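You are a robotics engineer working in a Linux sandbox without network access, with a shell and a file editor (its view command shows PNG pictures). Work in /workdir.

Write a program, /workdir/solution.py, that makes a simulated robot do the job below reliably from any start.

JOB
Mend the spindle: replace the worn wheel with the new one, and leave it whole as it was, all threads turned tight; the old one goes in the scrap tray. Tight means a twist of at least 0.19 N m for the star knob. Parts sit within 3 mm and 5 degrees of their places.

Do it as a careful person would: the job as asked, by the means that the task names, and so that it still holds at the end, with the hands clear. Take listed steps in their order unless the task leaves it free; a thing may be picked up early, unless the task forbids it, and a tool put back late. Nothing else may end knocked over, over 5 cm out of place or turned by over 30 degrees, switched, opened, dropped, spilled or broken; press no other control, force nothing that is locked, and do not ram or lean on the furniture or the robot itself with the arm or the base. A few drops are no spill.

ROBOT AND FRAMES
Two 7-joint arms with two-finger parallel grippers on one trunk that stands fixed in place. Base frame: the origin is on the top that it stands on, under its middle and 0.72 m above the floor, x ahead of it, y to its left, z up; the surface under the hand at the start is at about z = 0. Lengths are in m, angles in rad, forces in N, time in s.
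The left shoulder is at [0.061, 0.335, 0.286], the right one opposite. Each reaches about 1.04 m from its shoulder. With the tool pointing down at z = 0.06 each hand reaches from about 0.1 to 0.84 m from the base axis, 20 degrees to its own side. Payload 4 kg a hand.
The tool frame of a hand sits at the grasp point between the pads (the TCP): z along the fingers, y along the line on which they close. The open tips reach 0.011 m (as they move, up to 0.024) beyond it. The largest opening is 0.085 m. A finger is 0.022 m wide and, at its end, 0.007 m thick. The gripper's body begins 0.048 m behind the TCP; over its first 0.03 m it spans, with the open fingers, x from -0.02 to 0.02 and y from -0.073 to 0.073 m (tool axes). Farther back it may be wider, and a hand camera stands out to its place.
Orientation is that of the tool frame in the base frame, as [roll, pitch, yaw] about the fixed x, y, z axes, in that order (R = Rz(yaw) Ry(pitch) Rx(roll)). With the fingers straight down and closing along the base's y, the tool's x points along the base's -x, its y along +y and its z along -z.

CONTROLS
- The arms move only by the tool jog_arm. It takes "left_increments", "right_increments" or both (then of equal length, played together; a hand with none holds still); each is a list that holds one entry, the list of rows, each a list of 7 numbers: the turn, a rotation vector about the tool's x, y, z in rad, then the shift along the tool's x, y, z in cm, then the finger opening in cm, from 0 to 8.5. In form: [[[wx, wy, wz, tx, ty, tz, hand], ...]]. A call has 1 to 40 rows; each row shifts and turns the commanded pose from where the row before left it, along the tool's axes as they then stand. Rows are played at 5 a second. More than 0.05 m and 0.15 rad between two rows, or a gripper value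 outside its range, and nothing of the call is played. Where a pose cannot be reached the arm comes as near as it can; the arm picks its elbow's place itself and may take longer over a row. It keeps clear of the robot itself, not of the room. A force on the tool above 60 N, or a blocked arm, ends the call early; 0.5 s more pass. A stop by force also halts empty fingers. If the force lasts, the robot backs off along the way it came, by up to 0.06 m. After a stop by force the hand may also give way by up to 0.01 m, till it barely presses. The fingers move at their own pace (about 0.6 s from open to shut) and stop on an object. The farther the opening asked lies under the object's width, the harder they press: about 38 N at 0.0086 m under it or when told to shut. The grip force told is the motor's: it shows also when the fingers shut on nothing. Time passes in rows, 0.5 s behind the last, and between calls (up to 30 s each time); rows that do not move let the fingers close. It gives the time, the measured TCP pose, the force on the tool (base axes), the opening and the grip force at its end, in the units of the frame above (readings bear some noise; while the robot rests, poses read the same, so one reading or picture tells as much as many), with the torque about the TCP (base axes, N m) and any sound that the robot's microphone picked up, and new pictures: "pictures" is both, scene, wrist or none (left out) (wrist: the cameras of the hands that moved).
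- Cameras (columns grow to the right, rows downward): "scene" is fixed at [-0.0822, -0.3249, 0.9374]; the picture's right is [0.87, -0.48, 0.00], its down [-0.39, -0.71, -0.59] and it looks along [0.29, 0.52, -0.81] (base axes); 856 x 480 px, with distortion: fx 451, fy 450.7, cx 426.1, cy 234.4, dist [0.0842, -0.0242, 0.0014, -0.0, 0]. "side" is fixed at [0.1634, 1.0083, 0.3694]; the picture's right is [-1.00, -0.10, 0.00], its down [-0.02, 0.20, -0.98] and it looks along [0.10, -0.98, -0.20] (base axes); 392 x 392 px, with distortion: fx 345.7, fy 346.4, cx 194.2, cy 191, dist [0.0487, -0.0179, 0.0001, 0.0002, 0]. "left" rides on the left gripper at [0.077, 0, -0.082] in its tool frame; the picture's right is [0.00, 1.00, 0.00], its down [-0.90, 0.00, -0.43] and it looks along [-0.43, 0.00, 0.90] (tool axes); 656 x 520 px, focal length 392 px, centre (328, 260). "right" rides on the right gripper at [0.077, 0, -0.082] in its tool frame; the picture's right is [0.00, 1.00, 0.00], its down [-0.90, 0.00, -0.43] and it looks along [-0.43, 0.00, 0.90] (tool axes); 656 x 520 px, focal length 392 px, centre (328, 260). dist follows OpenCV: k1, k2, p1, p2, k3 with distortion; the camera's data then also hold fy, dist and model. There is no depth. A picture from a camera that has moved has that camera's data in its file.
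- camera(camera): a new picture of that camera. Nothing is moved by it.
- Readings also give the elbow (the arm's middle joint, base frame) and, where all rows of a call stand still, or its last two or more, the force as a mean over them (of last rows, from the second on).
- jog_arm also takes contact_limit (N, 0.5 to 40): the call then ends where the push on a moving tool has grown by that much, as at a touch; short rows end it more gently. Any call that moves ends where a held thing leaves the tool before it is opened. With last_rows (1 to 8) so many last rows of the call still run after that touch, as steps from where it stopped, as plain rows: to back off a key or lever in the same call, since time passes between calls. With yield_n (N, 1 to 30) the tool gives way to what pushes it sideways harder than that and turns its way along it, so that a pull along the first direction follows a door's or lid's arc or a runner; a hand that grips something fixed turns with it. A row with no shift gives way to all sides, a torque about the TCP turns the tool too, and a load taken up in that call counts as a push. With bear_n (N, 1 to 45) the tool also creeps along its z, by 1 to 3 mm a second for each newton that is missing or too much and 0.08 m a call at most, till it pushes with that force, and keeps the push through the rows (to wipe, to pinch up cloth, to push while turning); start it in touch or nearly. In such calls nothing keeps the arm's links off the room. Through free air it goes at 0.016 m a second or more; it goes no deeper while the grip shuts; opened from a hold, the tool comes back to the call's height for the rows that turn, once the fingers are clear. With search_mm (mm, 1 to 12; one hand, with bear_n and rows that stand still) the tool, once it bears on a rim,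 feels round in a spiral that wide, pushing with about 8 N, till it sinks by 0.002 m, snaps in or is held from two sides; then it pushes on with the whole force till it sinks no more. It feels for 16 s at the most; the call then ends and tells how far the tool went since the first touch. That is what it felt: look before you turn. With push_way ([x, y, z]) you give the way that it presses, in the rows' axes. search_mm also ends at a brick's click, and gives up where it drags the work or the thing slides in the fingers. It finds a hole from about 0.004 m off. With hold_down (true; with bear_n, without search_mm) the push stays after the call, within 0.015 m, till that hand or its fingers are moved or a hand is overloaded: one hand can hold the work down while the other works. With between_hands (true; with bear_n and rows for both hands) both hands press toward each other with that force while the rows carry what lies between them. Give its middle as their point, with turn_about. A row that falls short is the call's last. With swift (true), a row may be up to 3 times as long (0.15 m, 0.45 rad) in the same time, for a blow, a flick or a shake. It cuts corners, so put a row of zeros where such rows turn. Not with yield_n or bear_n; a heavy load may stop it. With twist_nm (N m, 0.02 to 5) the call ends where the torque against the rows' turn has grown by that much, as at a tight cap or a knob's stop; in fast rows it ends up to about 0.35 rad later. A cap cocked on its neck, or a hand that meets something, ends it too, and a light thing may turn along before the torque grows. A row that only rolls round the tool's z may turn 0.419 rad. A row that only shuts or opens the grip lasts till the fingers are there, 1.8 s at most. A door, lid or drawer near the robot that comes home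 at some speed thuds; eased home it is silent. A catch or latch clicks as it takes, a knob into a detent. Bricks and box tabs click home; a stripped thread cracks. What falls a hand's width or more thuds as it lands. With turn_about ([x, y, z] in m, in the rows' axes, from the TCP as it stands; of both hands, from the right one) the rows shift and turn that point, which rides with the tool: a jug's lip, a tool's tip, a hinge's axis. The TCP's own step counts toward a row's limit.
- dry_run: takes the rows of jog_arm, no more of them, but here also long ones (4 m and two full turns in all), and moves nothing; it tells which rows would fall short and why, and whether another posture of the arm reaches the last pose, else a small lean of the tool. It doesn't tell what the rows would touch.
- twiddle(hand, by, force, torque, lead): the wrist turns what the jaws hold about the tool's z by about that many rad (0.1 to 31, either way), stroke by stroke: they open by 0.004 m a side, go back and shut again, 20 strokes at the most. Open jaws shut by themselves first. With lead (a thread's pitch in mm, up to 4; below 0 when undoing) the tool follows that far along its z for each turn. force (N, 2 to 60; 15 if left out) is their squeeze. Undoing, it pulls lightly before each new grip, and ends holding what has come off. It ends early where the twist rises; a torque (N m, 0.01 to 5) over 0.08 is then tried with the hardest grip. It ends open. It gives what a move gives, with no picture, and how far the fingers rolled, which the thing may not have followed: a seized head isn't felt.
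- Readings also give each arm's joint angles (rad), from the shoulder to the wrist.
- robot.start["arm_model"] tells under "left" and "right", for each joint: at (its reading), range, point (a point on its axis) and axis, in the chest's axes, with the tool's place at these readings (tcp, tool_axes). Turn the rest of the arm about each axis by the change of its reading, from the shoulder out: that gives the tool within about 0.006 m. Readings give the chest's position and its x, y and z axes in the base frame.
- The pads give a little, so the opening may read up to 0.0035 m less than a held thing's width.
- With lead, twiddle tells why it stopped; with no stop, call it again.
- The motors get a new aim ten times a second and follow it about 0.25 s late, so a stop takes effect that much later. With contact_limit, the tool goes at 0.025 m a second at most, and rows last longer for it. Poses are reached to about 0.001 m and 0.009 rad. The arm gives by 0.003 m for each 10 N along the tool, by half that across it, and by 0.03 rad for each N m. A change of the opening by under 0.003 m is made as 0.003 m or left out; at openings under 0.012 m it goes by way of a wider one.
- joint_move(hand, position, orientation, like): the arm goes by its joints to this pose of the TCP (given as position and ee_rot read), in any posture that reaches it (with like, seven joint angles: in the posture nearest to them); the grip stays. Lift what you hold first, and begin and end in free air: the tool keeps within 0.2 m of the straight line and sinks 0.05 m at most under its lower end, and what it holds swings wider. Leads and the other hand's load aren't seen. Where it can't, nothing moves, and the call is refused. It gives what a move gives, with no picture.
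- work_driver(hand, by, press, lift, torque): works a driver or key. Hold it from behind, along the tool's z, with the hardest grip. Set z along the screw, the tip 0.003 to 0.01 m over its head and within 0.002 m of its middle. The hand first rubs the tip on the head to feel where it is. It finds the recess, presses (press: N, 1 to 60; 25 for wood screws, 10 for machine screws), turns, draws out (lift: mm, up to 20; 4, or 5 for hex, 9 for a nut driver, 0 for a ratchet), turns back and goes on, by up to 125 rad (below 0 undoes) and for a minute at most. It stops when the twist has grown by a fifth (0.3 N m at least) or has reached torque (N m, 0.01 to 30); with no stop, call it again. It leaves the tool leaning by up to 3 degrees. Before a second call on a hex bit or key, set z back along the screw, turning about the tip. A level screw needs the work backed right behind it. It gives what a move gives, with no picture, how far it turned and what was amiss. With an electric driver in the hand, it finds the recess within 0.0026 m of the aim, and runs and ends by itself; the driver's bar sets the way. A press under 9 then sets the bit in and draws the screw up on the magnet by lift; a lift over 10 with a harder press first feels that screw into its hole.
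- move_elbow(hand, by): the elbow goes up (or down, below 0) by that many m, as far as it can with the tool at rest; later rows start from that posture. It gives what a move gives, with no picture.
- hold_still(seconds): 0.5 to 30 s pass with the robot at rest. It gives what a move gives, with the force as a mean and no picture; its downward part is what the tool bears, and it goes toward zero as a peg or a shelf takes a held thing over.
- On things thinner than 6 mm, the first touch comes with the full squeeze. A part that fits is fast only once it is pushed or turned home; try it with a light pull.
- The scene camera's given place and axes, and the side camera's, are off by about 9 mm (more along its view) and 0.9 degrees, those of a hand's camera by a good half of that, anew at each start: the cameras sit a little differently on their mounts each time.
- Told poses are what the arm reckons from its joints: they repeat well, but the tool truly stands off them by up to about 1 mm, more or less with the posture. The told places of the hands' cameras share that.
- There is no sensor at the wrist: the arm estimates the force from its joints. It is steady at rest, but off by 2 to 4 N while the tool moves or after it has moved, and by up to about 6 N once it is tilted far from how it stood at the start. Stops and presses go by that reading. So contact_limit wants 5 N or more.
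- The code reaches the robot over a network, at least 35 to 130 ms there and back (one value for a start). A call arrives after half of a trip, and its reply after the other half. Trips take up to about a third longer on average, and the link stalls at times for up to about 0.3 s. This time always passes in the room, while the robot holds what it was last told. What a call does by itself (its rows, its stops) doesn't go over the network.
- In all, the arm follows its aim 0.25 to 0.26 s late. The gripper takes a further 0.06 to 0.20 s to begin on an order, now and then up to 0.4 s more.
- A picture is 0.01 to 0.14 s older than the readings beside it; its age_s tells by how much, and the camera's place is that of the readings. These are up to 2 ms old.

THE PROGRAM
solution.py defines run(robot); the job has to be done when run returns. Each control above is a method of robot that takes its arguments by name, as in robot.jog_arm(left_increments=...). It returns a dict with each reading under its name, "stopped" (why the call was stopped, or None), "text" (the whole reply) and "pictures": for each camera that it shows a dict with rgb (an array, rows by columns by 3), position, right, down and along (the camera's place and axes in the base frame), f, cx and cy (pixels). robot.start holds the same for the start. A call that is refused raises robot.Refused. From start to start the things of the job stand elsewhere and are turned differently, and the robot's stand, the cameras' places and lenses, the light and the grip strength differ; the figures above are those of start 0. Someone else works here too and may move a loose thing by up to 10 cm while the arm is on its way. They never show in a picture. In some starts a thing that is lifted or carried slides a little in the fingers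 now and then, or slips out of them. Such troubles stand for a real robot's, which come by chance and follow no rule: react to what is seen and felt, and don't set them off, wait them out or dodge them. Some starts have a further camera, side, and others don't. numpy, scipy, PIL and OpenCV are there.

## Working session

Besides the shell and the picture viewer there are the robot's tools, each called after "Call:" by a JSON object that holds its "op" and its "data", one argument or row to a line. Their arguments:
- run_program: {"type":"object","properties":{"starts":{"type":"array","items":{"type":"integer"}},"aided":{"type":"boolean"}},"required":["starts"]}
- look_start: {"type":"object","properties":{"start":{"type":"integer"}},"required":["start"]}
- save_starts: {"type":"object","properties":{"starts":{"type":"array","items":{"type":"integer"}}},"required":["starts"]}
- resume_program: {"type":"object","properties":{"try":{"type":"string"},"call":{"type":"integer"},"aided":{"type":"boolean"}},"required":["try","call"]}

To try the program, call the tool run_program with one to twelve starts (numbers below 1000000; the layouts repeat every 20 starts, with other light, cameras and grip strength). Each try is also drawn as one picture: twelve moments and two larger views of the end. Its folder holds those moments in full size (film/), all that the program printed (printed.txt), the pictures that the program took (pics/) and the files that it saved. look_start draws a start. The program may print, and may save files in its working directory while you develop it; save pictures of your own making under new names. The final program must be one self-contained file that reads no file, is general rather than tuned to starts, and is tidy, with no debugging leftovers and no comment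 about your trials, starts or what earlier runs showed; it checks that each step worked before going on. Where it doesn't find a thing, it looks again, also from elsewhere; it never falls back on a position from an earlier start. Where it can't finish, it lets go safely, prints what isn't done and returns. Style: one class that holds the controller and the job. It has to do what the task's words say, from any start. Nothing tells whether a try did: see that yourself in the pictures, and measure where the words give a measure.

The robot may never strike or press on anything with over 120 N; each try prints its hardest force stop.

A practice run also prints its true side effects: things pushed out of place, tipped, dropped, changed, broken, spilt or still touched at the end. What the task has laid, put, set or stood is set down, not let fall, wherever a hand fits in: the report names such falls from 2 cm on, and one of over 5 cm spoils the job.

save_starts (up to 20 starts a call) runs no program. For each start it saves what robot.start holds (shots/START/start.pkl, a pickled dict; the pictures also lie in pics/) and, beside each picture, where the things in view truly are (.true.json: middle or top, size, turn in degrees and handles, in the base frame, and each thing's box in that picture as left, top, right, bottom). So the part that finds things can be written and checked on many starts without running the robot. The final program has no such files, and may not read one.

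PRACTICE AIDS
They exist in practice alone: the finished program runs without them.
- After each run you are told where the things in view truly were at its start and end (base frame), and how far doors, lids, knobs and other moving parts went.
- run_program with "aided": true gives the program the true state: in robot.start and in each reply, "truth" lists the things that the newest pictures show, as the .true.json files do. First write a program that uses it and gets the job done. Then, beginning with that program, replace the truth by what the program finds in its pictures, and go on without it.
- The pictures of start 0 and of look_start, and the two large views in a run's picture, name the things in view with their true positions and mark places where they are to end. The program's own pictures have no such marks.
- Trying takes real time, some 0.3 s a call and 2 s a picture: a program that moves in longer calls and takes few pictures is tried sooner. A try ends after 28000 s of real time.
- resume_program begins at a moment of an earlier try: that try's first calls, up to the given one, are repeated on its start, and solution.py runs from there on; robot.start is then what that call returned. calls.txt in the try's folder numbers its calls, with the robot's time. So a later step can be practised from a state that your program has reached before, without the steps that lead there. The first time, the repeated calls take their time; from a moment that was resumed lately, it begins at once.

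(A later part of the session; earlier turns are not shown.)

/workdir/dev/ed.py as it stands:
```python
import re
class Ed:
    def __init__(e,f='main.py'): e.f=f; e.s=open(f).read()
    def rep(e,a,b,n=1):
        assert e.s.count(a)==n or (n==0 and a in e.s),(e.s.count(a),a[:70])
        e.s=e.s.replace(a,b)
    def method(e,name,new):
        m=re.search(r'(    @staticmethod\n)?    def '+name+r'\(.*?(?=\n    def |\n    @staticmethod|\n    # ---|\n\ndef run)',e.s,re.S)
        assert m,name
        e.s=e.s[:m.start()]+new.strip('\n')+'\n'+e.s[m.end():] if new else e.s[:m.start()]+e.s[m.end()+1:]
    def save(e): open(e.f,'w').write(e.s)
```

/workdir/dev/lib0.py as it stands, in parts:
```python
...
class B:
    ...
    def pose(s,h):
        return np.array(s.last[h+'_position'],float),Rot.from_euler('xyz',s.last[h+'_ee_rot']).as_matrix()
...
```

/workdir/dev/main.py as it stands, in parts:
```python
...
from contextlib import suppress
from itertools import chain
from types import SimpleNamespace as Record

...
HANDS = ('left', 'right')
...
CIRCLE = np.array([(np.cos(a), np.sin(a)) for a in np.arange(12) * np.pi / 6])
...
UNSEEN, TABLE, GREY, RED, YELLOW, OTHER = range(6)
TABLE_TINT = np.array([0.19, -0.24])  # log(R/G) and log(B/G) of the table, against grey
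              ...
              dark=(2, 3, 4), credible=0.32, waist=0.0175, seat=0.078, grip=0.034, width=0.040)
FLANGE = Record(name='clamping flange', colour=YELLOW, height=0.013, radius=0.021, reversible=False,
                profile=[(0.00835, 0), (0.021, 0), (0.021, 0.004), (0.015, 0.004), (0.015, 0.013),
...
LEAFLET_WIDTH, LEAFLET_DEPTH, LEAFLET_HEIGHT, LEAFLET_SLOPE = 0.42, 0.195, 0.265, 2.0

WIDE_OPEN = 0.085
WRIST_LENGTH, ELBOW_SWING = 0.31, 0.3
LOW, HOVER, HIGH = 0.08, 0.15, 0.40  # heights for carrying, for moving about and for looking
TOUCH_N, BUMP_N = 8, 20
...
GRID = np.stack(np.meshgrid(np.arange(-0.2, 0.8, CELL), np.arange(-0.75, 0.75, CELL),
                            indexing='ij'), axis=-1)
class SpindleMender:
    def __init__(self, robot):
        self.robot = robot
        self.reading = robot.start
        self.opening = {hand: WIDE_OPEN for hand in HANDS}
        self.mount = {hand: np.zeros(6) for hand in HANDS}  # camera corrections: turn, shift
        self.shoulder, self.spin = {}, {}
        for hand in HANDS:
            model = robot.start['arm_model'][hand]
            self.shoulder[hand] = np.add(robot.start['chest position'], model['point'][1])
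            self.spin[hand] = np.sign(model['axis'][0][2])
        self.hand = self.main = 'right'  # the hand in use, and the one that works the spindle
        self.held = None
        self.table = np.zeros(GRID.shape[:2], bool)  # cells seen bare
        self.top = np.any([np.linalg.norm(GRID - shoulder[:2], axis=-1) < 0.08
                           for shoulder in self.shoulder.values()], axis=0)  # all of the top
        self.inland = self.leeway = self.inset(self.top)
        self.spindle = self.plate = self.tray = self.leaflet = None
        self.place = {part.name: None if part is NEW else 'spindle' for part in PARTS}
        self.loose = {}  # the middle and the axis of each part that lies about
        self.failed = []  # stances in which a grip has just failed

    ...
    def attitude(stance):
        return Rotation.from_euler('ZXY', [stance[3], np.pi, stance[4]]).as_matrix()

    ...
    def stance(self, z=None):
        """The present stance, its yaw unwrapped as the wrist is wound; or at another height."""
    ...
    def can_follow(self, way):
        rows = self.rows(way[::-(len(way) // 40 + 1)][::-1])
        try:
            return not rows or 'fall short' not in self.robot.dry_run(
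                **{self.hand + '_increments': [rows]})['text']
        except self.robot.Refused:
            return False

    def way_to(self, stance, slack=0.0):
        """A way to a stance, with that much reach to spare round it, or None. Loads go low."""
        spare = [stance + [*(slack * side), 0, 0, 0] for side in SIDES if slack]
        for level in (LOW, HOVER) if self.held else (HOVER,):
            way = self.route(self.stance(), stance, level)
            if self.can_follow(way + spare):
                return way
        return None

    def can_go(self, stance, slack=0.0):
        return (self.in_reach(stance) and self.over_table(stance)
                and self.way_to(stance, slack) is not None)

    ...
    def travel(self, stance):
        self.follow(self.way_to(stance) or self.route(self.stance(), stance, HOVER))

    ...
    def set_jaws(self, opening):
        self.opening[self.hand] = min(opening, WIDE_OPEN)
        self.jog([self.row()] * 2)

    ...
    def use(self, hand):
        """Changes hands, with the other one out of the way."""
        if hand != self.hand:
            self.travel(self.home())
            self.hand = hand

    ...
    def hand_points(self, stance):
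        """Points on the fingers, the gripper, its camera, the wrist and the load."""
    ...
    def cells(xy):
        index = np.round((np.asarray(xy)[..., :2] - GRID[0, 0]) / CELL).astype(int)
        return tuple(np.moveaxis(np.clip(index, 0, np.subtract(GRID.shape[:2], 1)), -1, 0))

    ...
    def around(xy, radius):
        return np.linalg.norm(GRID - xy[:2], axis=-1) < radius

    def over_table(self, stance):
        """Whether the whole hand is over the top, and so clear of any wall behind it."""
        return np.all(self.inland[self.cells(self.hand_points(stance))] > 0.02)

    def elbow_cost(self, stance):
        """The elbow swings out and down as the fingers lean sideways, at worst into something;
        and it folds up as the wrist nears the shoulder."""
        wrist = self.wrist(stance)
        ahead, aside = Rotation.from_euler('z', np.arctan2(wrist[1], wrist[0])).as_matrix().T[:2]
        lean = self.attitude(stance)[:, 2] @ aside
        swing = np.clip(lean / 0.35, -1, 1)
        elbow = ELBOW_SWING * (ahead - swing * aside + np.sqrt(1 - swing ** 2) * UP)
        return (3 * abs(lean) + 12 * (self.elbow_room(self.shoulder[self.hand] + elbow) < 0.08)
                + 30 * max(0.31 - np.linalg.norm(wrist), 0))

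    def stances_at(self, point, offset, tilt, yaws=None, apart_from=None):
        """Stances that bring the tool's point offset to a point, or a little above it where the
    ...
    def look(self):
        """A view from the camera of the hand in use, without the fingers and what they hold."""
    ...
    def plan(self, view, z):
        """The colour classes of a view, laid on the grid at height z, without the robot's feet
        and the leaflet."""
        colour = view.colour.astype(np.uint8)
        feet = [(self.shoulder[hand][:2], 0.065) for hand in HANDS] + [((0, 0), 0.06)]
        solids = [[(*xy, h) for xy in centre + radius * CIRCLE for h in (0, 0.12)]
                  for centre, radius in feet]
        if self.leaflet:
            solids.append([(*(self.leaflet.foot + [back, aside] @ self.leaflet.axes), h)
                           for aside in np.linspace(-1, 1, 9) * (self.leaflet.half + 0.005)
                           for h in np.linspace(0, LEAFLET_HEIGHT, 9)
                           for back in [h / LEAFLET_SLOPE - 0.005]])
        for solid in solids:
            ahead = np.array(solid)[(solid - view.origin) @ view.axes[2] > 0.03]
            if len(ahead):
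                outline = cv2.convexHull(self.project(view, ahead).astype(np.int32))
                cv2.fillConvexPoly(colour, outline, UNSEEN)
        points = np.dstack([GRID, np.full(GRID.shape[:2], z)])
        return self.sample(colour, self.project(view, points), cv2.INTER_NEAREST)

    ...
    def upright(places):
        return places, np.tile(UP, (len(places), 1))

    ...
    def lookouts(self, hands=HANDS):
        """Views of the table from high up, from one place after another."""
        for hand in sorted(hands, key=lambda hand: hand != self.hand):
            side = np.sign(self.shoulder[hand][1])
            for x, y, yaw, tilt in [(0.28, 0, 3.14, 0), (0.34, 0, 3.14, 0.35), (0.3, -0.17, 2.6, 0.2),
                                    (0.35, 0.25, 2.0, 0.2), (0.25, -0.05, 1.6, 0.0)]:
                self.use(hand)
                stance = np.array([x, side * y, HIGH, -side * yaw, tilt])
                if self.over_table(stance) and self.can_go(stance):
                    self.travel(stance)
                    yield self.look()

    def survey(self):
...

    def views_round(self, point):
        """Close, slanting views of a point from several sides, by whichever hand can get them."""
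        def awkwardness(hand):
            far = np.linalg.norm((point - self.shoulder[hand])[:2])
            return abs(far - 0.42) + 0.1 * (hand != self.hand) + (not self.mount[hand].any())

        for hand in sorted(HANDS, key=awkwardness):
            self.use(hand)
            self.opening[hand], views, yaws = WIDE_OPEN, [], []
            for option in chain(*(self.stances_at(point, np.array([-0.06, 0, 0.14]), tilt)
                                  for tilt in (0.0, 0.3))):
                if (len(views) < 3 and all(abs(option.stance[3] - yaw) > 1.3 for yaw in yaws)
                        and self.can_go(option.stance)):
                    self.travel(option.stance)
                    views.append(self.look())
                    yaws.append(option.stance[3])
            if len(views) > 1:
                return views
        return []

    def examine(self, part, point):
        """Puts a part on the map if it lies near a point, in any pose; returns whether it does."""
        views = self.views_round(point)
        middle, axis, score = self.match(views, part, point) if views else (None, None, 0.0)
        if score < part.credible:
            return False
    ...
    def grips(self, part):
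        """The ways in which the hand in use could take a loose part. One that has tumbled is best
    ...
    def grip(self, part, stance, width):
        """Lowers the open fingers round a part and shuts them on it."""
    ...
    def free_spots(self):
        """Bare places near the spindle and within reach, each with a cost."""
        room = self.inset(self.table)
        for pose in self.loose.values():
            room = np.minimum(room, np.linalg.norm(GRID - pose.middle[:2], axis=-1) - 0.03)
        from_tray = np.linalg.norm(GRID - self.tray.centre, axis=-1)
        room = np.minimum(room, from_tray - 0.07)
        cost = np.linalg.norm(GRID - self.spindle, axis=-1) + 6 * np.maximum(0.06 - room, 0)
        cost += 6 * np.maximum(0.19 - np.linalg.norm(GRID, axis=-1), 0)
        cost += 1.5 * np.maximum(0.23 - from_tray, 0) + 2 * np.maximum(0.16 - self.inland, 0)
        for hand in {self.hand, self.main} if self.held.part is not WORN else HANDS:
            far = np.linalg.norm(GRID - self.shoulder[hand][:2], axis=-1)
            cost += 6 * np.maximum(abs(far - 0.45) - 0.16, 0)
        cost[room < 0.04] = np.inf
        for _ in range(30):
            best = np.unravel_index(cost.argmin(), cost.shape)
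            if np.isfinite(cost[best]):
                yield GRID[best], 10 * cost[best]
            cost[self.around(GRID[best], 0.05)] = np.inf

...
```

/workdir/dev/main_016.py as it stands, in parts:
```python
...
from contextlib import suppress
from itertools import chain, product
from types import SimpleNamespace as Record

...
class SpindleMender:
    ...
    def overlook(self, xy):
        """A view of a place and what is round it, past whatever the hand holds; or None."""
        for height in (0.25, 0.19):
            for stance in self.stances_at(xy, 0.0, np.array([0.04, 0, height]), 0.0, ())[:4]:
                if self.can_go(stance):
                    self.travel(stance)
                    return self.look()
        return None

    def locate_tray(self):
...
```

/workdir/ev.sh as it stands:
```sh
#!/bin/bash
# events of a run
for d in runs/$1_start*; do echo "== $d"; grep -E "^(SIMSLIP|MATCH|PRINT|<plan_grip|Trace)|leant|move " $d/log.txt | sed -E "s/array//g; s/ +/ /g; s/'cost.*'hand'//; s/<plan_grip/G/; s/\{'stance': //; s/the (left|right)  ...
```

```bash
cd /workdir; ./ev.sh 030 140 | sed -n '/start21/,/start22/p' | grep -v " move " | sed -E "s/: '(left|right)', 'width'/\1/; s/clamping //; s/star //" | cut -c1-110 | sed -n '12,40p'; grep -n -E "^>|^<(examine|search|set_down|measure)|MOVED" runs/030_start21/log.txt | sed -E 's/array//g; s/ +/ /g' | awk -F: '$1>1380 && $1<1860' | cut -c1-150
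```

```text
G flange = '[ 0.2522 -0.3095 0.0295 -1.2855 0. ]', left: '0.03', 'swing': '0.0'}
G knob = '[ 0.1807 -0.2305 0.024 0.9961 0. ]', left: '0.026', 'swing': '0.0'}
MATCH knob 3 score 0.60 tilt 89 true (90, ([ 0.103, -0.157, 0.02 ]), ([0., 0., 1.]))
G knob = '[ 0.1031 -0.1613 0.0246 -1.5861 0. ]', left: '0.042', 'swing': '1.15'}
MATCH knob 3 score 0.18 tilt 7 true (0, ([ 0.161, -0.294, 0.013]), ([ 66., 126., 62.]))
MATCH knob 3 score 0.07 tilt 78 true (0, ([ 0.161, -0.294, 0.013]), ([80., 65., 0.]))
MATCH knob 2 score 0.10 tilt 54 true (0, ([ 0.161, -0.294, 0.013]), ([ 43., 135., 28.]))
PRINT knob: : no reach
 #800 joint_move REFUSED it found no way there; nothing moved
PRINT knob: : no reach
MATCH knob 3 score 0.18 tilt 4 true (0, ([ 0.161, -0.294, 0.013]), ([ 67., 127., 63.]))
MATCH knob 3 score 0.22 tilt 142 true (0, ([ 0.161, -0.294, 0.013]), ([247., -17., 7.]))
PRINT knob: : no reach
 #909 joint_move REFUSED it found no way there; nothing moved
PRINT knob: : no reach
MATCH knob 3 score 0.18 tilt 4 true (0, ([ 0.161, -0.294, 0.013]), ([ 67., 127., 63.]))
MATCH knob 3 score 0.21 tilt 143 true (0, ([ 0.161, -0.294, 0.013]), ([247., -18., 8.]))
PRINT knob: : no reach
 #1016 joint_move REFUSED it found no way there; nothing moved
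PRINT knob: : no reach
MATCH knob 3 score 0.18 tilt 7 true (0, ([ 0.161, -0.294, 0.013]), ([ 67., 127., 63.]))
MATCH knob 3 score 0.16 tilt 128 true (0, ([ 0.161, -0.294, 0.013]), ([246., -18., 4.]))
PRINT knob: : no reach
 #1123 joint_move REFUSED it found no way there; nothing moved
PRINT knob: : no reach
MATCH knob 3 score 0.19 tilt 4 true (0, ([ 0.161, -0.294, 0.013]), ([ 67., 127., 62.]))
MATCH knob 3 score 0.22 tilt 129 true (0, ([ 0.161, -0.294, 0.013]), ([246., -18., 4.]))
PRINT knob: : no reach
 #1232 joint_move REFUSED it found no way there; nothing moved
1493:<examine star knob = False
1497:>examine star knob [ 0.1725 -0.3 0.026 ]
1525:<examine star knob = False
1526:>examine star knob [ 0.2425 -0.24 0.026 ]
1705:<examine star knob = False
1706:>examine star knob [ 0.195 -0.1925 0.026 ]
1835:<examine star knob = False
1856:>back_off
1858:>search star knob
```

View /workdir/runs/030_start21/film.png

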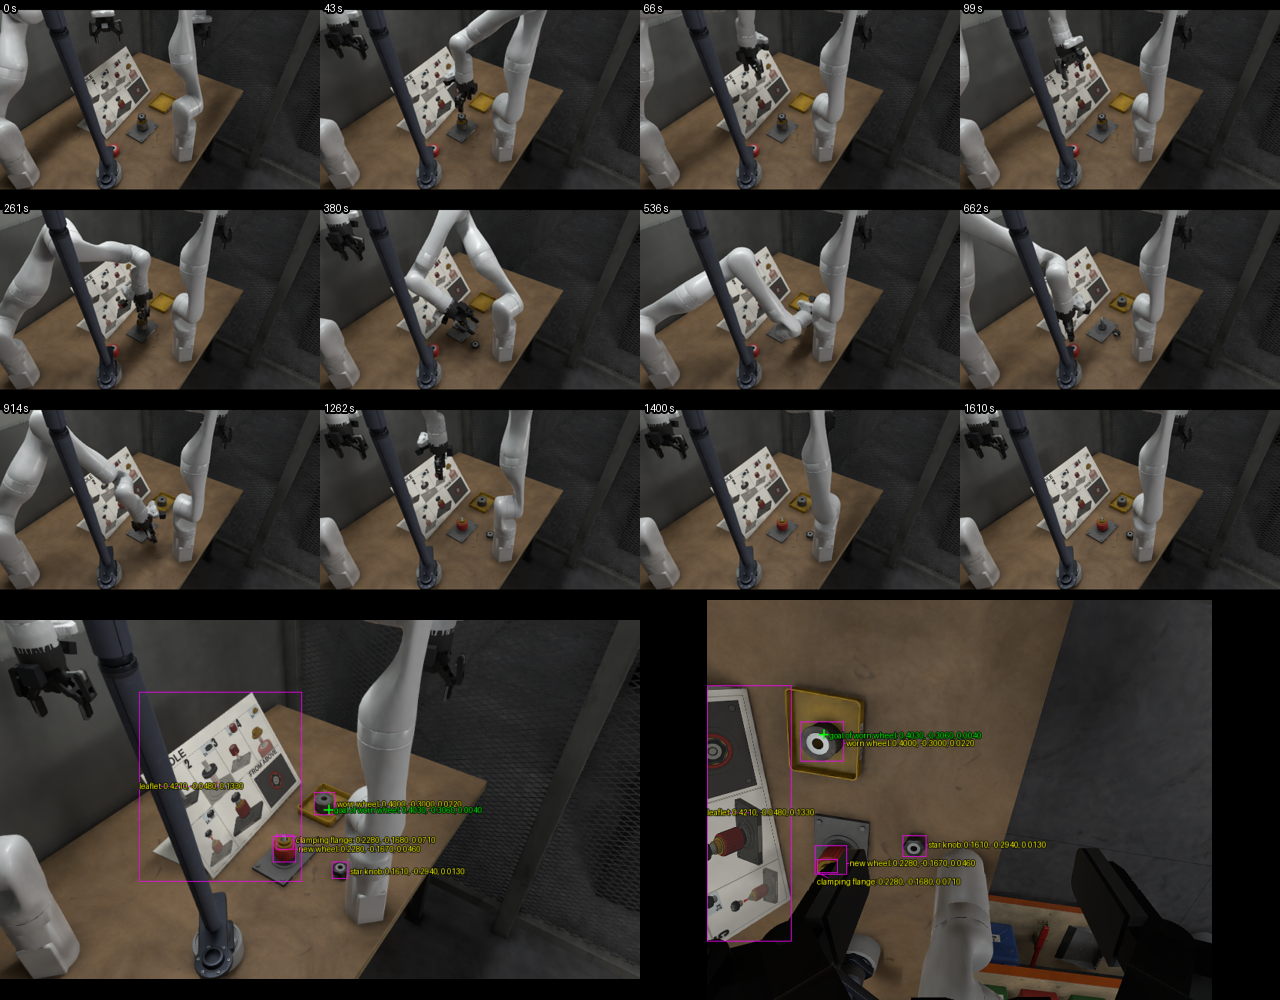

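```bash
cd /workdir/dev && cat > p5.py <<'EOF'
from ed import Ed
e=Ed()
e.rep('''            if self.can_follow(way + spare):
''','''            if not any(map(self.near_other_hand, way)) and self.can_follow(way + spare):
''')
e.rep('''    def elbow_cost(self, stance):''','''    def near_other_hand(self, stance):
        """Whether the hand would come close to the other one, which hangs parked."""
        parked = self.reading[HANDS[self.hand == 'left'] + '_position']
        gaps = self.hand_points(stance) - parked
        return np.any((np.linalg.norm(gaps[:, :2], axis=1) < 0.115) & (gaps[:, 2] > -0.05))

    def elbow_cost(self, stance):''')
e.rep('''        cost += 6 * np.maximum(0.19 - np.linalg.norm(GRID, axis=-1), 0)
''','''        for foot in self.feet:
            cost += 6 * np.maximum(0.19 - np.linalg.norm(GRID - foot, axis=-1), 0)
''')
e.rep('''        self.top = np.any([np.linalg.norm(GRID - shoulder[:2], axis=-1) < 0.08
                           for shoulder in self.shoulder.values()], axis=0)  # all of the top
''','''        self.feet = [np.zeros(2)] + [shoulder[:2] for shoulder in self.shoulder.values()]
        self.top = np.any([self.around(foot, 0.08) for foot in self.feet[1:]], axis=0)  # all of it
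''')
e.rep('''        feet = [(self.shoulder[hand][:2], 0.065) for hand in HANDS] + [((0, 0), 0.06)]
        solids = [[(*xy, h) for xy in centre + radius * CIRCLE for h in (0, 0.12)]
                  for centre, radius in feet]
''','''        solids = [[(*xy, h) for xy in foot + 0.065 * CIRCLE for h in (0, 0.12)]
                  for foot in self.feet]
''')
e.rep('''                if self.over_table(stance) and self.can_go(stance):
                    self.travel(stance)
                    yield self.look()
''','''                if self.can_go(stance):
                    with suppress(RuntimeError):
                        self.travel(stance)
                    yield self.look()
''')
e.method('views_round', '''
    def views_round(self, point):
        """Close, slanting views of a point from several sides, by whichever hand can get them."""
        def awkwardness(hand):
            far = np.linalg.norm((point - self.shoulder[hand])[:2])
            return abs(far - 0.42) + 0.1 * (hand != self.hand) + (not self.mount[hand].any())

        offsets = np.array([(-0.06, 0, 0.14), (-0.02, 0.09, 0.16), (-0.02, -0.09, 0.16)])
        for hand in sorted(HANDS, key=awkwardness):
            self.use(hand)
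            self.opening[hand], views, rays = WIDE_OPEN, [], []
            for offset, tilt in product(offsets, (0.0, 0.3, 0.6)):
                for option in self.stances_at(point, offset, tilt):
                    ray = self.attitude(option.stance) @ (CAMERA - offset)
                    ray /= np.linalg.norm(ray)
                    if all(ray @ other < 0.8 for other in rays) and self.can_go(option.stance):
                        self.travel(option.stance)
                        views.append(self.look())
                        rays.append(ray)
                    if len(views) == 3:
                        return views
            if len(views) > 1:
                return views
        return []
''')
e.rep("from itertools import chain\n","from itertools import chain, product\n")
e.rep("WIDE_OPEN = 0.085\n","WIDE_OPEN = 0.085\nCAMERA = np.array([0.077, 0.0, -0.082])  # in the tool's frame\n")
e.save()
EOF
python3 p5.py && python3 -c "import main"; cd ..; ./ev.sh 030 140 | sed -n '/start22/,$p' | grep -v " move " | grep -v "score 0.[01]" | sed -E "s/: '(left|right)', 'width'/\1/; s/clamping //; s/star //; s/'swing'//; s/ 3 score//" | grep -vE "^G .* 0\. \]', .*'(0.0|-?[0-9.]*e-3[0-9])'" | cut -c1-100
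```

```text
== runs/030_start22
G knob = '[ 0.3084 0.0636 0.0259 -1.1282 -0.85 ]', left: '0.04', : '-0.85'}
SIMSLIP flipped knob
MATCH knob 0.81 tilt 5 true (0, ([0.324, 0.185, 0.013]), ([ 1., -2., 0.]))
G flange = '[ 0.3324 -0.0117 0.0279 -1.2039 -0.85 ]', left: '0.03', : '-0.85'}
SIMSLIP flipped flange
MATCH flange 2 score 0.79 tilt 170 true (180, ([ 0.101, -0.211, 0.007]), ([ 1., -0., 0.]))
G new wheel = '[ 0.1604 0.364 0.0272 0.2876 -0.6 ]', left: '0.054', : '-0.6'}
G flange = '[ 0.1011 -0.2074 0.0225 -1.5197 1.15 ]', left: '0.042', : '-0.85'}
MATCH flange 0.61 tilt 0 true (0, ([ 0.283, -0.058, 0.007]), ([ 0., -1., 1.]))
PRINT The spindle is mended and the worn wheel is in the scrap tray.
== runs/030_start23
G knob = '[ 0.3528 -0.007 0.0259 1.4367 -0.85 ]', right: '0.04', : '-0.85'}
PRINT ERR the knob has left the fingers
MATCH knob 0.20 tilt 149 true (0, ([ 0.352, -0.014, 0.013]), ([-112., -21., 54.]))
MATCH knob 0.82 tilt 0 true (0, ([ 0.352, -0.014, 0.013]), ([ 1., -0., 0.]))
G knob = '[ 0.3527 -0.0074 0.0259 1.4363 -0.85 ]', right: '0.04', : '-0.85'}
SIMSLIP flipped knob
MATCH knob 0.65 tilt 93 true (90, ([0.393, 0.03 , 0.021]), ([ 1., -1., 0.]))
G flange = '[ 0.2866 0.1033 0.0279 0.5076 -0.85 ]', right: '0.03', : '-0.85'}
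SIMSLIP flipped flange
MATCH flange 0.88 tilt 177 true (180, ([0.156, 0.098, 0.007]), ([-0., -0., 0.]))
PRINT worn wheel: : stopped in row 9 (left hand): the held thing left the tool; the commanded pose i
MATCH worn wheel 0.50 tilt 2 true (0, ([ 0.27 , -0.14 , 0.018]), ([-0., -0., 0.]))
G flange = '[ 0.1552 0.0951 0.0259 -1.7357 -0.85 ]', left: '0.042', : '1.15'}
PRINT flange: the clamping flange has left the fingers
MATCH flange 0.87 tilt 178 true (180, ([0.148, 0.113, 0.007]), ([1., 0., 1.]))
G flange = '[ 0.1478 0.1107 0.0259 -1.7974 -0.85 ]', left: '0.042', : '1.15'}
PRINT flange: : stopped in row 4 (left hand): the held thing left the tool; the commanded pose is no
MATCH flange 0.83 tilt 178 true (180, ([ 0.167, -0.015, 0.007]), ([-1., 1., -1.]))
MATCH flange 0.77 tilt 178 true (180, ([ 0.356, -0.097, 0.007]), ([-1., 0., 0.]))
G flange = '[ 0.352 -0.097 0.0259 -3.0541 -0.85 ]', left: '0.042', : '1.15'}
MATCH flange 0.56 tilt 1 true (0, ([0.345, 0.263, 0.007]), ([ 0., -0., 0.]))
PRINT flange: the clamping flange is not where it was
MATCH flange 0.57 tilt 0 true (0, ([0.393, 0.232, 0.007]), ([-1., 0., -0.]))
G knob = '[ 0.3924 0.0346 0.0266 -1.2337 0.3 ]', left: '0.042', : '-0.85'}
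MATCH knob 0.80 tilt 1 true (0, ([0.324, 0.175, 0.013]), ([-1., -0., -1.]))
PRINT The spindle is mended and the worn wheel is in the scrap tray.
== runs/030_start26
G knob = '[ 0.3588 -0.0227 0.0259 1.0978 -0.85 ]', right: '0.04', : '-0.85'}
SIMSLIP flipped knob
MATCH knob 0.64 tilt 92 true (90, ([0.396, 0.027, 0.021]), ([ 1., -1., -1.]))
G flange = '[ 0.301 0.0896 0.0279 -1.3866 -0.85 ]', left: '0.03', : '-0.85'}
SIMSLIP flipped flange
MATCH flange 2 score 0.77 tilt 179 true (180, ([ 0.104, -0.204, 0.007]), ([ 0., 1., -1.]))
G flange = '[ 0.1045 -0.1994 0.0225 -1.6841 1.15 ]', left: '0.042', : '-0.85'}
MATCH flange 0.51 tilt 2 true (0, ([0.309, 0.155, 0.007]), ([ 0., -0., -1.]))
G knob = '[ 0.3942 0.0323 0.0271 -1.1826 0.6 ]', left: '0.042', : '-0.85'}
MATCH knob 0.76 tilt 4 true (0, ([0.338, 0.029, 0.013]), ([ 2., -0., -1.]))
PRINT The spindle is mended and the worn wheel is in the scrap tray.
== runs/030_start30
G knob = '[ 0.3082 0.0634 0.0259 -1.1295 -0.85 ]', left: '0.04', : '-0.85'}
SIMSLIP flipped knob
MATCH knob 0.82 tilt 1 true (0, ([0.365, 0.148, 0.013]), ([ 0., -1., 0.]))
G flange = '[ 0.3379 -0.0113 0.0279 -1.4895 -0.85 ]', left: '0.03', : '-0.85'}
SIMSLIP flipped flange
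MATCH flange 0.21 tilt 2 true (180, ([ 0.104, -0.213, 0.007]), ([ 88., 282., 51.]))
MATCH flange 2 score 0.76 tilt 176 true (180, ([ 0.104, -0.213, 0.007]), ([-1., 0., 2.]))
PRINT new wheel: the new wheel has left the fingers
MATCH new wheel 0.74 tilt 0 true (0, ([0.32 , 0.216, 0.018]), ([-1., -1., 1.]))
PRINT new wheel: : stopped in row 10 (left hand): the held thing left the tool; the commanded pose i
MATCH new wheel 0.63 tilt 90 true (90, ([0.31 , 0.059, 0.027]), ([-1., -1., 0.]))
G new wheel = '[0.3085 0.058 0.031 0.0625 0. ]', left: '0.054', : '1.15'}
MATCH new wheel 0.77 tilt 0 true (0, ([0.286, 0.142, 0.018]), ([ 0., -1., 0.]))
G flange = '[ 0.1024 -0.2092 0.0275 -1.5606 1.15 ]', left: '0.042', : '-0.85'}
MATCH flange 0.61 tilt 0 true (0, ([0.373, 0.32 , 0.007]), ([-0., -1., -1.]))
PRINT The spindle is mended and the worn wheel is in the scrap tray.
== runs/030_start39
G knob = '[ 0.3045 -0.0231 0.0259 1.1973 -0.85 ]', right: '0.04', : '-0.85'}
SIMSLIP flipped knob
MATCH knob 0.63 tilt 93 true (90, ([0.331, 0.082, 0.021]), ([-0., 0., -1.]))
G flange = '[ 0.2282 0.1073 0.0279 1.8018 -0.85 ]', right: '0.03', : '-0.85'}
SIMSLIP flipped flange
MATCH flange 0.81 tilt 180 true (180, ([0.279, 0.162, 0.007]), ([-0., 1., -1.]))
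G new wheel = '[ 0.06 0.2135 0.0272 -1.5752 -0.6 ]', left: '0.054', : '-0.6'}
G flange = '[ 0.2762 0.1615 0.0259 -2.5133 -0.85 ]', left: '0.042', : '1.15'}
MATCH flange 0.51 tilt 2 true (0, ([ 0.346, -0.01 , 0.007]), ([-0., -0., -1.]))
G knob = '[ 0.3278 0.0871 0.0266 -1.0172 0.3 ]', left: '0.042', : '-0.85'}
MATCH knob 0.80 tilt 3 true (0, ([0.297, 0.027, 0.013]), ([-0., -0., 0.]))
PRINT The spindle is mended and the worn wheel is in the scrap tray.
```

```bash
cd /workdir; grep -il "crack" runs/02[89]*/log.txt runs/030*/log.txt; grep -A22 "^>tighten" runs/030_start26/log.txt | sed -E 's/array//g; s/ +/ /g; s/q=\[[^]]*\]//' | cut -c1-130 | head -26; cd dev; awk 'length>100{print FNR": "$0}' main.py
```

```text
>tighten
 #686 t=1168 jog_ l p=[ 0.2428 -0.0308 0.1126] w=0.0627 F=[-0.1, 1.0, -0.7] Tz=0.03  er=0.42 
 #687 t=1169 jog_ l p=[ 0.2435 -0.0307 0.1119] w=0.0627 F=[-1.3, -0.5, -0.6] Tz=0.05  er=0.42 
 #688 t=1170 jog_ l p=[ 0.2418 -0.0307 0.1121] w=0.0627 F=[-0.9, -0.8, -1.4] Tz=0.09  er=0.42 
 #689 t=1170 jog_ l p=[ 0.2431 -0.0299 0.1118] w=0.0627 F=[-0.5, -1.0, -0.4] Tz=0.18  er=0.42 
 #690 t=1171 jog_ l p=[ 0.2435 -0.0311 0.1119] w=0.0627 F=[0.6, -1.2, -1.5] Tz=0.12  er=0.42 
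 #691 t=1172 jog_ l p=[ 0.2434 -0.0311 0.1118] w=0.0627 F=[0.3, -1.4, -0.6] Tz=0.06  er=0.42 
 #692 t=1173 jog_ l p=[ 0.2439 -0.0307 0.1121] w=0.0399 F=[1.6, 0.1, 0.8] Tz=-0.02  er=0.42 
 #693 t=1174 jog_ l p=[ 0.2434 -0.0305 0.1121] w=0.0399 F=[1.3, 0.9, 1.0] Tz=0.16  er=0.42 
 #694 t=1175 jog_ l p=[ 0.2434 -0.0304 0.1121] w=0.0399 F=[1.2, 1.0, 2.3] Tz=0.27  er=0.42 
 #695 t=1176 jog_ l p=[ 0.2432 -0.03 0.1118] w=0.0396 F=[0.9, 1.0, 0.5] Tz=0.52  er=0.42 
 #696 t=1177 jog_ l p=[ 0.2429 -0.0308 0.1122] w=0.0621 F=[0.2, -0.9, -1.0] Tz=-0.01  er=0.42 
<tighten = True
 #698 t=1179 jog_ l p=[ 0.243 -0.0311 0.1504] w=0.0621 F=[0.8, -1.6, -0.8] Tz=0.0  er=0.40 
<put_on_spindle = True
 #700 t=1180 jog_ l p=[ 0.2433 -0.0303 0.1497] w=0.0621 F=[-1.2, -2.0, 0.2] Tz=-0.04  er=0.39 
<height_on_spindle star knob = -9.104427165473883e-05
<is_at star knob = True
PRINT The spindle is mended and the worn wheel is in the scrap tray.
>back_off
 #702 t=1182 jog_ l p=[ 0.2433 -0.0304 0.1497] w=0.0741 F=[-1.3, -2.0, 0.1] Tz=-0.03  er=0.39 
 #704 t=1185 jog_ l p=[0.4022 0.2618 0.2887] w=0.0741 F=[1.1, -0.5, -0.3] Tz=-0.12  er=0.27 
 #705 t=1186 jog_ l p=[0.358 0.4339 0.3714] w=0.0741 F=[2.4, -1.8, -0.8] Tz=-0.12  er=0.25 
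424:             [np.linalg.norm(tint - TABLE_TINT, axis=-1) < 0.13, np.linalg.norm(tint, axis=-1) < 0.17,
534:                                                   half=max(length / 2, LEAFLET_WIDTH - length / 2))))
547:                     and all(np.linalg.norm(xy - box.centre) > 0.045 for xy in [*others, self.spindle])):
585:         """The clearest edge across the outline near each of its points, and whether there is one."""
711:             for k in sorted(range(len(part.profile) - 1), reverse=bool(axis @ (centre - view.origin) > 0)):
749:             for x, y, yaw, tilt in [(0.28, 0, 3.14, 0), (0.34, 0, 3.14, 0.35), (0.3, -0.17, 2.6, 0.2),
806:         for z, twist, aside in [(0.27, 0, 0), (0.22, -1.6, 0.04), (0.125, -1.6, 0), (0.22, 1.6, -0.04),
986:             grips += [grip for grip in self.grips(part) if (grip.hand, grip.stance[4]) not in barred]
1285:             self.set_jaws(max(self.reading[self.hand + '_grip_width'] + 0.012, self.opening[self.hand]))
1290:         """Gets a part to the 'table', the 'tray' or the 'spindle', by way of the table if need be."""
```

```bash
cd /workdir/dev && cat > p6.py <<'EOF'
from ed import Ed
e=Ed()
e.rep('''# Heights count from a part's underside. profile: the radius and height of each round edge; rings:
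# those that show sharply from above; waist: where it is widest; seat: where it rests on the
# spindle; grip and width: the TCP's height and the opening that hold it upright.
''','''# Heights count from a part's underside.
#   profile: the radius and height of each round edge; rings: those that show sharply from above
#   dark: the bands of the profile that are dark; credible: the least score of a match in any pose
#   waist: the height at which it is widest; seat: the height at which it rests on the spindle
#   grip and width: the TCP's height and the opening that hold it upright
''')
e.rep('''        view.colour = np.select(
            [np.linalg.norm(tint - TABLE_TINT, axis=-1) < 0.13, np.linalg.norm(tint, axis=-1) < 0.17,
             tint[..., 1] < -0.48, tint[..., 0] > 0.38], [TABLE, GREY, YELLOW, RED], OTHER)
''','''        classes = {TABLE: np.linalg.norm(tint - TABLE_TINT, axis=-1) < 0.13,
                   GREY: np.linalg.norm(tint, axis=-1) < 0.17,
                   YELLOW: tint[..., 1] < -0.48,
                   RED: tint[..., 0] > 0.38}
        view.colour = np.select(list(classes.values()), list(classes), OTHER)
''')
e.rep('''            edges.append((facing * length, Record(foot=(a + b) / 2, axes=np.array([back, aside]),
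                                                  half=max(length / 2, LEAFLET_WIDTH - length / 2))))
        return max(edges, key=lambda edge: edge[0])[1]
''','''            edges.append(Record(foot=(a + b) / 2, axes=np.array([back, aside]),
                                half=max(length / 2, LEAFLET_WIDTH - length / 2),
                                front=facing * length))
        return max(edges, key=lambda edge: edge.front)
''')
e.rep('''        others = [pose.middle[:2] for name, pose in self.loose.items() if name != part.name]
''','''        others = [pose.middle[:2] for name, pose in self.loose.items() if name != part.name]
        others.append(self.spindle)
''')
e.rep("> 0.045 for xy in [*others, self.spindle])):","> 0.045 for xy in others)):")
e.rep('"""The clearest edge across the outline near each of its points, and whether there is one."""','"""The clearest edge across an outline near each of its points, and whether there is any."""')
e.rep("bases, axes, 48)","bases, axes, STROKES)")
e.rep('''            for k in sorted(range(len(part.profile) - 1), reverse=bool(axis @ (centre - view.origin) > 0)):
                cv2.fillConvexPoly(stencil, cv2.convexHull(cells[48 * k:48 * k + 96]),
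                                   (0, 0, 1, int(k in part.dark)))
''','''            faces_away = bool(axis @ (centre - view.origin) > 0)
            for band in sorted(range(len(part.profile) - 1), reverse=faces_away):
                hull = cv2.convexHull(cells[STROKES * band:STROKES * (band + 2)])
                cv2.fillConvexPoly(stencil, hull, (0, 0, 1, int(band in part.dark)))
''')
e.rep("GOLDEN_ANGLE = np.pi * (3 - 5 ** 0.5)\n","GOLDEN_ANGLE = np.pi * (3 - 5 ** 0.5)\nSTROKES = 48  # to a round edge\n")
e.rep('''            for x, y, yaw, tilt in [(0.28, 0, 3.14, 0), (0.34, 0, 3.14, 0.35), (0.3, -0.17, 2.6, 0.2),
                                    (0.35, 0.25, 2.0, 0.2), (0.25, -0.05, 1.6, 0.0)]:
''','''            for x, y, yaw, tilt in LOOKOUTS:
''')
e.rep('''        for z, twist, aside in [(0.27, 0, 0), (0.22, -1.6, 0.04), (0.125, -1.6, 0), (0.22, 1.6, -0.04),
                                (0.125, 1.6, 0), (0.19, 0, 0), (0.115, 0, 0)]:
''','''        for z, twist, aside in [(0.27, 0, 0), (0.22, -1.6, 0.04), (0.125, -1.6, 0),
                                (0.22, 1.6, -0.04), (0.125, 1.6, 0), (0.19, 0, 0), (0.115, 0, 0)]:
''')
e.rep("ATTEMPTS = 12\n",'''LOOKOUTS = [(0.28, 0, 3.14, 0), (0.34, 0, 3.14, 0.35), (0.3, -0.17, 2.6, 0.2),
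            (0.35, 0.25, 2.0, 0.2), (0.25, -0.05, 1.6, 0)]  # x, y, yaw and tilt, mirrored by hand
ATTEMPTS = 12
''')
e.rep('''            grips += [grip for grip in self.grips(part) if (grip.hand, grip.stance[4]) not in barred]
''','''            grips += [grip for grip in self.grips(part)
                      if (grip.hand, grip.stance[4]) not in barred]
''')
e.rep('''            self.set_jaws(max(self.reading[self.hand + '_grip_width'] + 0.012, self.opening[self.hand]))
''','''            wider = self.reading[self.hand + '_grip_width'] + 0.012
            self.set_jaws(max(wider, self.opening[self.hand]))
''')
e.rep('''"""Gets a part to the 'table', the 'tray' or the 'spindle', by way of the table if need be."""''','''"""Gets a part to the 'table', 'tray' or 'spindle', by way of the table if need be."""''')
e.save()
EOF
python3 p6.py && python3 -c "import main" && awk 'length>100{print FNR": "$0}' main.py; python3 -m pyflakes main.py 2>&1 | head; cp main.py main_031.py; cat main.py tail.py > ../solution.py
```

```text
python3.13: No module named pyflakes
```

Call:
{"op": "run_program", "data": {
  "starts": [100,101,102,103,104,105,106,107,108,109],
  "aided": true
}}

```text
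start 100: the program ran to its end; ended at 1250 s after 661 calls; force stops 0; side effects: none; picture: runs/031_start100/film.png
truly, at the start (base frame, m): spacer ring middle [0.193, 0.07, 0.024], turned -90.0 degrees; new wheel middle [0.154, 0.23, 0.018], turned 78.0 degrees; clamping flange middle [0.193, 0.07, 0.071], turned -90.0 degrees; star knob middle [0.193, 0.07, 0.091], turned -90.0 degrees; worn wheel middle [0.193, 0.07, 0.046], turned -90.0 degrees; scrap tray top [0.218, -0.15, 0.004], turned -90.0 degrees; leaflet middle [0.515, 0.013, 0.133], turned -94.0 degrees; scrap tray middle [0.218, -0.15, 0.013], turned -90.0 degrees
truly, at the end (base frame, m): spacer ring middle [0.193, 0.07, 0.024], turned -90.0 degrees; new wheel middle [0.193, 0.069, 0.046], turned 70.0 degrees; clamping flange middle [0.193, 0.07, 0.071], turned -94.0 degrees; star knob middle [0.193, 0.07, 0.091], turned -121.0 degrees; worn wheel middle [0.219, -0.15, 0.022], turned -120.0 degrees; scrap tray top [0.218, -0.15, 0.004], turned -90.0 degrees
clamping flange: the right hand stopped on its way: stopped in row 4 (right hand): the held thing left the tool; the commanded pose is now the measured one
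star knob: the star knob is not where it was
star knob: the right hand stopped on its way: stopped in row 10 (right hand): the held thing left the tool; the commanded pose is now the measured one
The spindle is mended and the worn wheel is in the scrap tray.

start 101: the program ran to its end; ended at 1147 s after 710 calls; force stops 0; side effects: none; picture: runs/031_start101/film.png
truly, at the start (base frame, m): spacer ring middle [0.228, -0.168, 0.024], turned -45.0 degrees; new wheel middle [0.117, -0.02, 0.018], turned 62.0 degrees; clamping flange middle [0.228, -0.168, 0.071], turned -45.0 degrees; star knob middle [0.228, -0.168, 0.091], turned -45.0 degrees; worn wheel middle [0.228, -0.168, 0.046], turned -45.0 degrees; scrap tray top [0.402, -0.305, 0.004], turned -45.0 degrees; leaflet middle [0.421, -0.048, 0.133], turned -39.0 degrees; scrap tray middle [0.402, -0.305, 0.013], turned -45.0 degrees
truly, at the end (base frame, m): spacer ring middle [0.228, -0.168, 0.024], turned -45.0 degrees; new wheel middle [0.228, -0.168, 0.046], turned 37.0 degrees; clamping flange middle [0.228, -0.168, 0.071], turned -87.0 degrees; star knob middle [0.228, -0.168, 0.091], turned 125.0 degrees; worn wheel middle [0.395, -0.299, 0.022], turned -70.0 degrees; scrap tray top [0.402, -0.305, 0.004], turned -45.0 degrees; leaflet middle [0.421, -0.048, 0.133], turned -39.0 degrees
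clamping flange: the left hand stopped on its way: stopped in row 5 (left hand): the held thing left the tool; the commanded pose is now the measured one
clamping flange: the clamping flange has left the fingers
clamping flange: the clamping flange is not on the spindle
The spindle is mended and the worn wheel is in the scrap tray.

start 102: the program ran to its end; ended at 808 s after 402 calls; force stops 0; side effects: none; picture: runs/031_start102/film.png
truly, at the start (base frame, m): new wheel middle [0.155, 0.366, 0.018], turned -24.0 degrees; clamping flange middle [0.193, 0.07, 0.071], turned -90.0 degrees; star knob middle [0.193, 0.07, 0.091], turned -90.0 degrees; worn wheel middle [0.193, 0.07, 0.046], turned -90.0 degrees; scrap tray top [0.218, -0.15, 0.004], turned -90.0 degrees; leaflet middle [0.49, 0.023, 0.133], turned -77.0 degrees; scrap tray middle [0.218, -0.15, 0.013], turned -90.0 degrees
truly, at the end (base frame, m): spacer ring middle [0.193, 0.07, 0.024], turned -90.0 degrees; new wheel middle [0.193, 0.069, 0.046], turned -122.0 degrees; clamping flange middle [0.193, 0.069, 0.071], turned -141.0 degrees; star knob middle [0.193, 0.07, 0.091], turned -27.0 degrees; worn wheel middle [0.217, -0.146, 0.022], turned -81.0 degrees; scrap tray top [0.218, -0.15, 0.004], turned -90.0 degrees
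The spindle is mended and the worn wheel is in the scrap tray.

start 103: the program ran to its end; ended at 1099 s after 617 calls; force stops 0; side effects: none; picture: runs/031_start103/film.png
truly, at the start (base frame, m): spacer ring middle [0.243, -0.03, 0.024], turned -90.0 degrees; new wheel middle [0.236, 0.179, 0.018], turned -80.0 degrees; clamping flange middle [0.243, -0.03, 0.071], turned -90.0 degrees; star knob middle [0.243, -0.03, 0.091], turned -90.0 degrees; worn wheel middle [0.243, -0.03, 0.046], turned -90.0 degrees; scrap tray top [0.268, -0.25, 0.004], turned -90.0 degrees; leaflet middle [0.536, 0.041, 0.133], turned -99.0 degrees; scrap tray middle [0.268, -0.25, 0.013], turned -90.0 degrees
truly, at the end (base frame, m): spacer ring middle [0.243, -0.03, 0.024], turned -84.0 degrees; new wheel middle [0.243, -0.03, 0.046], turned 70.0 degrees; clamping flange middle [0.242, -0.03, 0.071], turned -90.0 degrees; star knob middle [0.243, -0.03, 0.091], turned -37.0 degrees; worn wheel middle [0.269, -0.245, 0.022], turned -96.0 degrees; scrap tray top [0.268, -0.25, 0.004], turned -90.0 degrees
star knob: the left hand stopped on its way: stopped in row 2 (left hand): the held thing left the tool; the commanded pose is now the measured one
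new wheel: the left hand stopped on its way: no reach
The spindle is mended and the worn wheel is in the scrap tray.

start 104: the program ran to its end; ended at 720 s after 327 calls; force stops 0; side effects: none; picture: runs/031_start104/film.png
truly, at the start (base frame, m): spacer ring middle [0.243, 0.02, 0.024], turned -90.0 degrees; new wheel middle [0.363, 0.034, 0.018], turned 88.0 degrees; clamping flange middle [0.243, 0.02, 0.071], turned -90.0 degrees; star knob middle [0.243, 0.02, 0.091], turned -90.0 degrees; worn wheel middle [0.243, 0.02, 0.046], turned -90.0 degrees; scrap tray top [0.268, -0.2, 0.004], turned -90.0 degrees; leaflet middle [0.572, 0.084, 0.133], turned -86.0 degrees; scrap tray middle [0.268, -0.2, 0.013], turned -90.0 degrees
truly, at the end (base frame, m): spacer ring middle [0.243, 0.02, 0.024], turned -90.0 degrees; new wheel middle [0.243, 0.019, 0.046], turned 73.0 degrees; clamping flange middle [0.243, 0.019, 0.071], turned -90.0 degrees; star knob middle [0.243, 0.02, 0.091], turned 151.0 degrees; worn wheel middle [0.272, -0.196, 0.022], turned -116.0 degrees; scrap tray top [0.268, -0.2, 0.004], turned -90.0 degrees
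The spindle is mended and the worn wheel is in the scrap tray.

start 105: the program ran to its end; ended at 847 s after 432 calls; force stops 0; side effects: none; picture: runs/031_start105/film.png
truly, at the start (base frame, m): spacer ring middle [0.243, -0.03, 0.024], turned -90.0 degrees; new wheel middle [0.276, 0.12, 0.018], turned -37.0 degrees; clamping flange middle [0.243, -0.03, 0.071], turned -90.0 degrees; star knob middle [0.243, -0.03, 0.091], turned -90.0 degrees; worn wheel middle [0.243, -0.03, 0.046], turned -90.0 degrees; scrap tray top [0.268, -0.25, 0.004], turned -90.0 degrees; leaflet middle [0.526, 0.054, 0.133], turned -82.0 degrees; scrap tray middle [0.268, -0.25, 0.013], turned -90.0 degrees
truly, at the end (base frame, m): spacer ring middle [0.243, -0.03, 0.024], turned -90.0 degrees; new wheel middle [0.243, -0.03, 0.046], turned -56.0 degrees; clamping flange middle [0.243, -0.03, 0.071], turned -71.0 degrees; star knob middle [0.243, -0.03, 0.091], turned 158.0 degrees; worn wheel middle [0.269, -0.247, 0.022], turned -97.0 degrees; scrap tray top [0.268, -0.25, 0.004], turned -90.0 degrees
clamping flange: the clamping flange is not where it was
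The spindle is mended and the worn wheel is in the scrap tray.

start 106: the program ran to its end; ended at 787 s after 378 calls; force stops 0; side effects: none; picture: runs/031_start106/film.png
truly, at the start (base frame, m): spacer ring middle [0.243, -0.03, 0.024], turned -90.0 degrees; new wheel middle [0.22, 0.145, 0.018], turned 68.0 degrees; clamping flange middle [0.243, -0.03, 0.071], turned -90.0 degrees; star knob middle [0.243, -0.03, 0.091], turned -90.0 degrees; worn wheel middle [0.243, -0.03, 0.046], turned -90.0 degrees; scrap tray top [0.268, -0.25, 0.004], turned -90.0 degrees; leaflet middle [0.573, -0.053, 0.133], turned -89.0 degrees; scrap tray middle [0.268, -0.25, 0.013], turned -90.0 degrees
truly, at the end (base frame, m): spacer ring middle [0.243, -0.03, 0.024], turned -90.0 degrees; new wheel middle [0.243, -0.031, 0.046], turned 34.0 degrees; clamping flange middle [0.243, -0.03, 0.071], turned -89.0 degrees; star knob middle [0.243, -0.03, 0.091], turned 152.0 degrees; worn wheel middle [0.27, -0.25, 0.022], turned -96.0 degrees; scrap tray top [0.268, -0.251, 0.004], turned -90.0 degrees
The spindle is mended and the worn wheel is in the scrap tray.

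start 107: the program ran to its end; ended at 769 s after 373 calls; force stops 0; side effects: none; picture: runs/031_start107/film.png
truly, at the start (base frame, m): new wheel middle [0.298, 0.22, 0.018], turned 35.0 degrees; clamping flange middle [0.243, 0.02, 0.071], turned -90.0 degrees; star knob middle [0.243, 0.02, 0.091], turned -90.0 degrees; worn wheel middle [0.243, 0.02, 0.046], turned -90.0 degrees; scrap tray top [0.268, -0.2, 0.004], turned -90.0 degrees; leaflet middle [0.535, 0.059, 0.133], turned -94.0 degrees; scrap tray middle [0.268, -0.2, 0.013], turned -90.0 degrees
truly, at the end (base frame, m): spacer ring middle [0.243, 0.02, 0.024], turned -91.0 degrees; new wheel middle [0.243, 0.02, 0.046], turned 30.0 degrees; clamping flange middle [0.243, 0.02, 0.071], turned -91.0 degrees; star knob middle [0.243, 0.02, 0.091], turned 149.0 degrees; worn wheel middle [0.268, -0.193, 0.022], turned -119.0 degrees; scrap tray top [0.268, -0.2, 0.004], turned -90.0 degrees
The spindle is mended and the worn wheel is in the scrap tray.

start 108: the program ran to its end; ended at 852 s after 423 calls; force stops 0; side effects: none; picture: runs/031_start108/film.png
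truly, at the start (base frame, m): spacer ring middle [0.243, 0.02, 0.024], turned -90.0 degrees; new wheel middle [0.221, 0.171, 0.018], turned 52.0 degrees; clamping flange middle [0.243, 0.02, 0.071], turned -90.0 degrees; star knob middle [0.243, 0.02, 0.091], turned -90.0 degrees; worn wheel middle [0.243, 0.02, 0.046], turned -90.0 degrees; scrap tray top [0.268, -0.2, 0.004], turned -90.0 degrees; leaflet middle [0.519, -0.071, 0.133], turned -107.0 degrees; scrap tray middle [0.268, -0.2, 0.013], turned -90.0 degrees
truly, at the end (base frame, m): spacer ring middle [0.243, 0.02, 0.024], turned -90.0 degrees; new wheel middle [0.243, 0.02, 0.046], turned 42.0 degrees; clamping flange middle [0.243, 0.02, 0.071], turned -90.0 degrees; star knob middle [0.243, 0.02, 0.091], turned 139.0 degrees; worn wheel middle [0.267, -0.197, 0.022], turned -128.0 degrees; scrap tray top [0.268, -0.2, 0.004], turned -90.0 degrees
The spindle is mended and the worn wheel is in the scrap tray.

start 109: the program ran to its end; ended at 1247 s after 694 calls; force stops 0; side effects: none; picture: runs/031_start109/film.png
truly, at the start (base frame, m): spacer ring middle [0.243, 0.02, 0.024], turned -90.0 degrees; new wheel middle [0.158, -0.028, 0.018], turned 72.0 degrees; clamping flange middle [0.243, 0.02, 0.071], turned -90.0 degrees; star knob middle [0.243, 0.02, 0.091], turned -90.0 degrees; worn wheel middle [0.243, 0.02, 0.046], turned -90.0 degrees; scrap tray top [0.268, -0.2, 0.004], turned -90.0 degrees; leaflet middle [0.509, -0.068, 0.133], turned -103.0 degrees; scrap tray middle [0.268, -0.2, 0.013], turned -90.0 degrees
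truly, at the end (base frame, m): spacer ring middle [0.243, 0.02, 0.024], turned -84.0 degrees; new wheel middle [0.243, 0.02, 0.046], turned -168.0 degrees; clamping flange middle [0.244, 0.02, 0.071], turned -103.0 degrees; star knob middle [0.243, 0.02, 0.091], turned 153.0 degrees; worn wheel middle [0.266, -0.198, 0.022], turned -99.0 degrees; scrap tray top [0.268, -0.2, 0.004], turned -90.0 degrees
new wheel: the left hand stopped on its way: stopped in row 10 (left hand): the held thing left the tool; the commanded pose is now the measured one
new wheel: the new wheel has left the fingers
clamping flange: the clamping flange is not where it was
clamping flange: the left hand stopped on its way: stopped in row 7 (left hand): the held thing left the tool; the commanded pose is now the measured one
The spindle is mended and the worn wheel is in the scrap tray.
```

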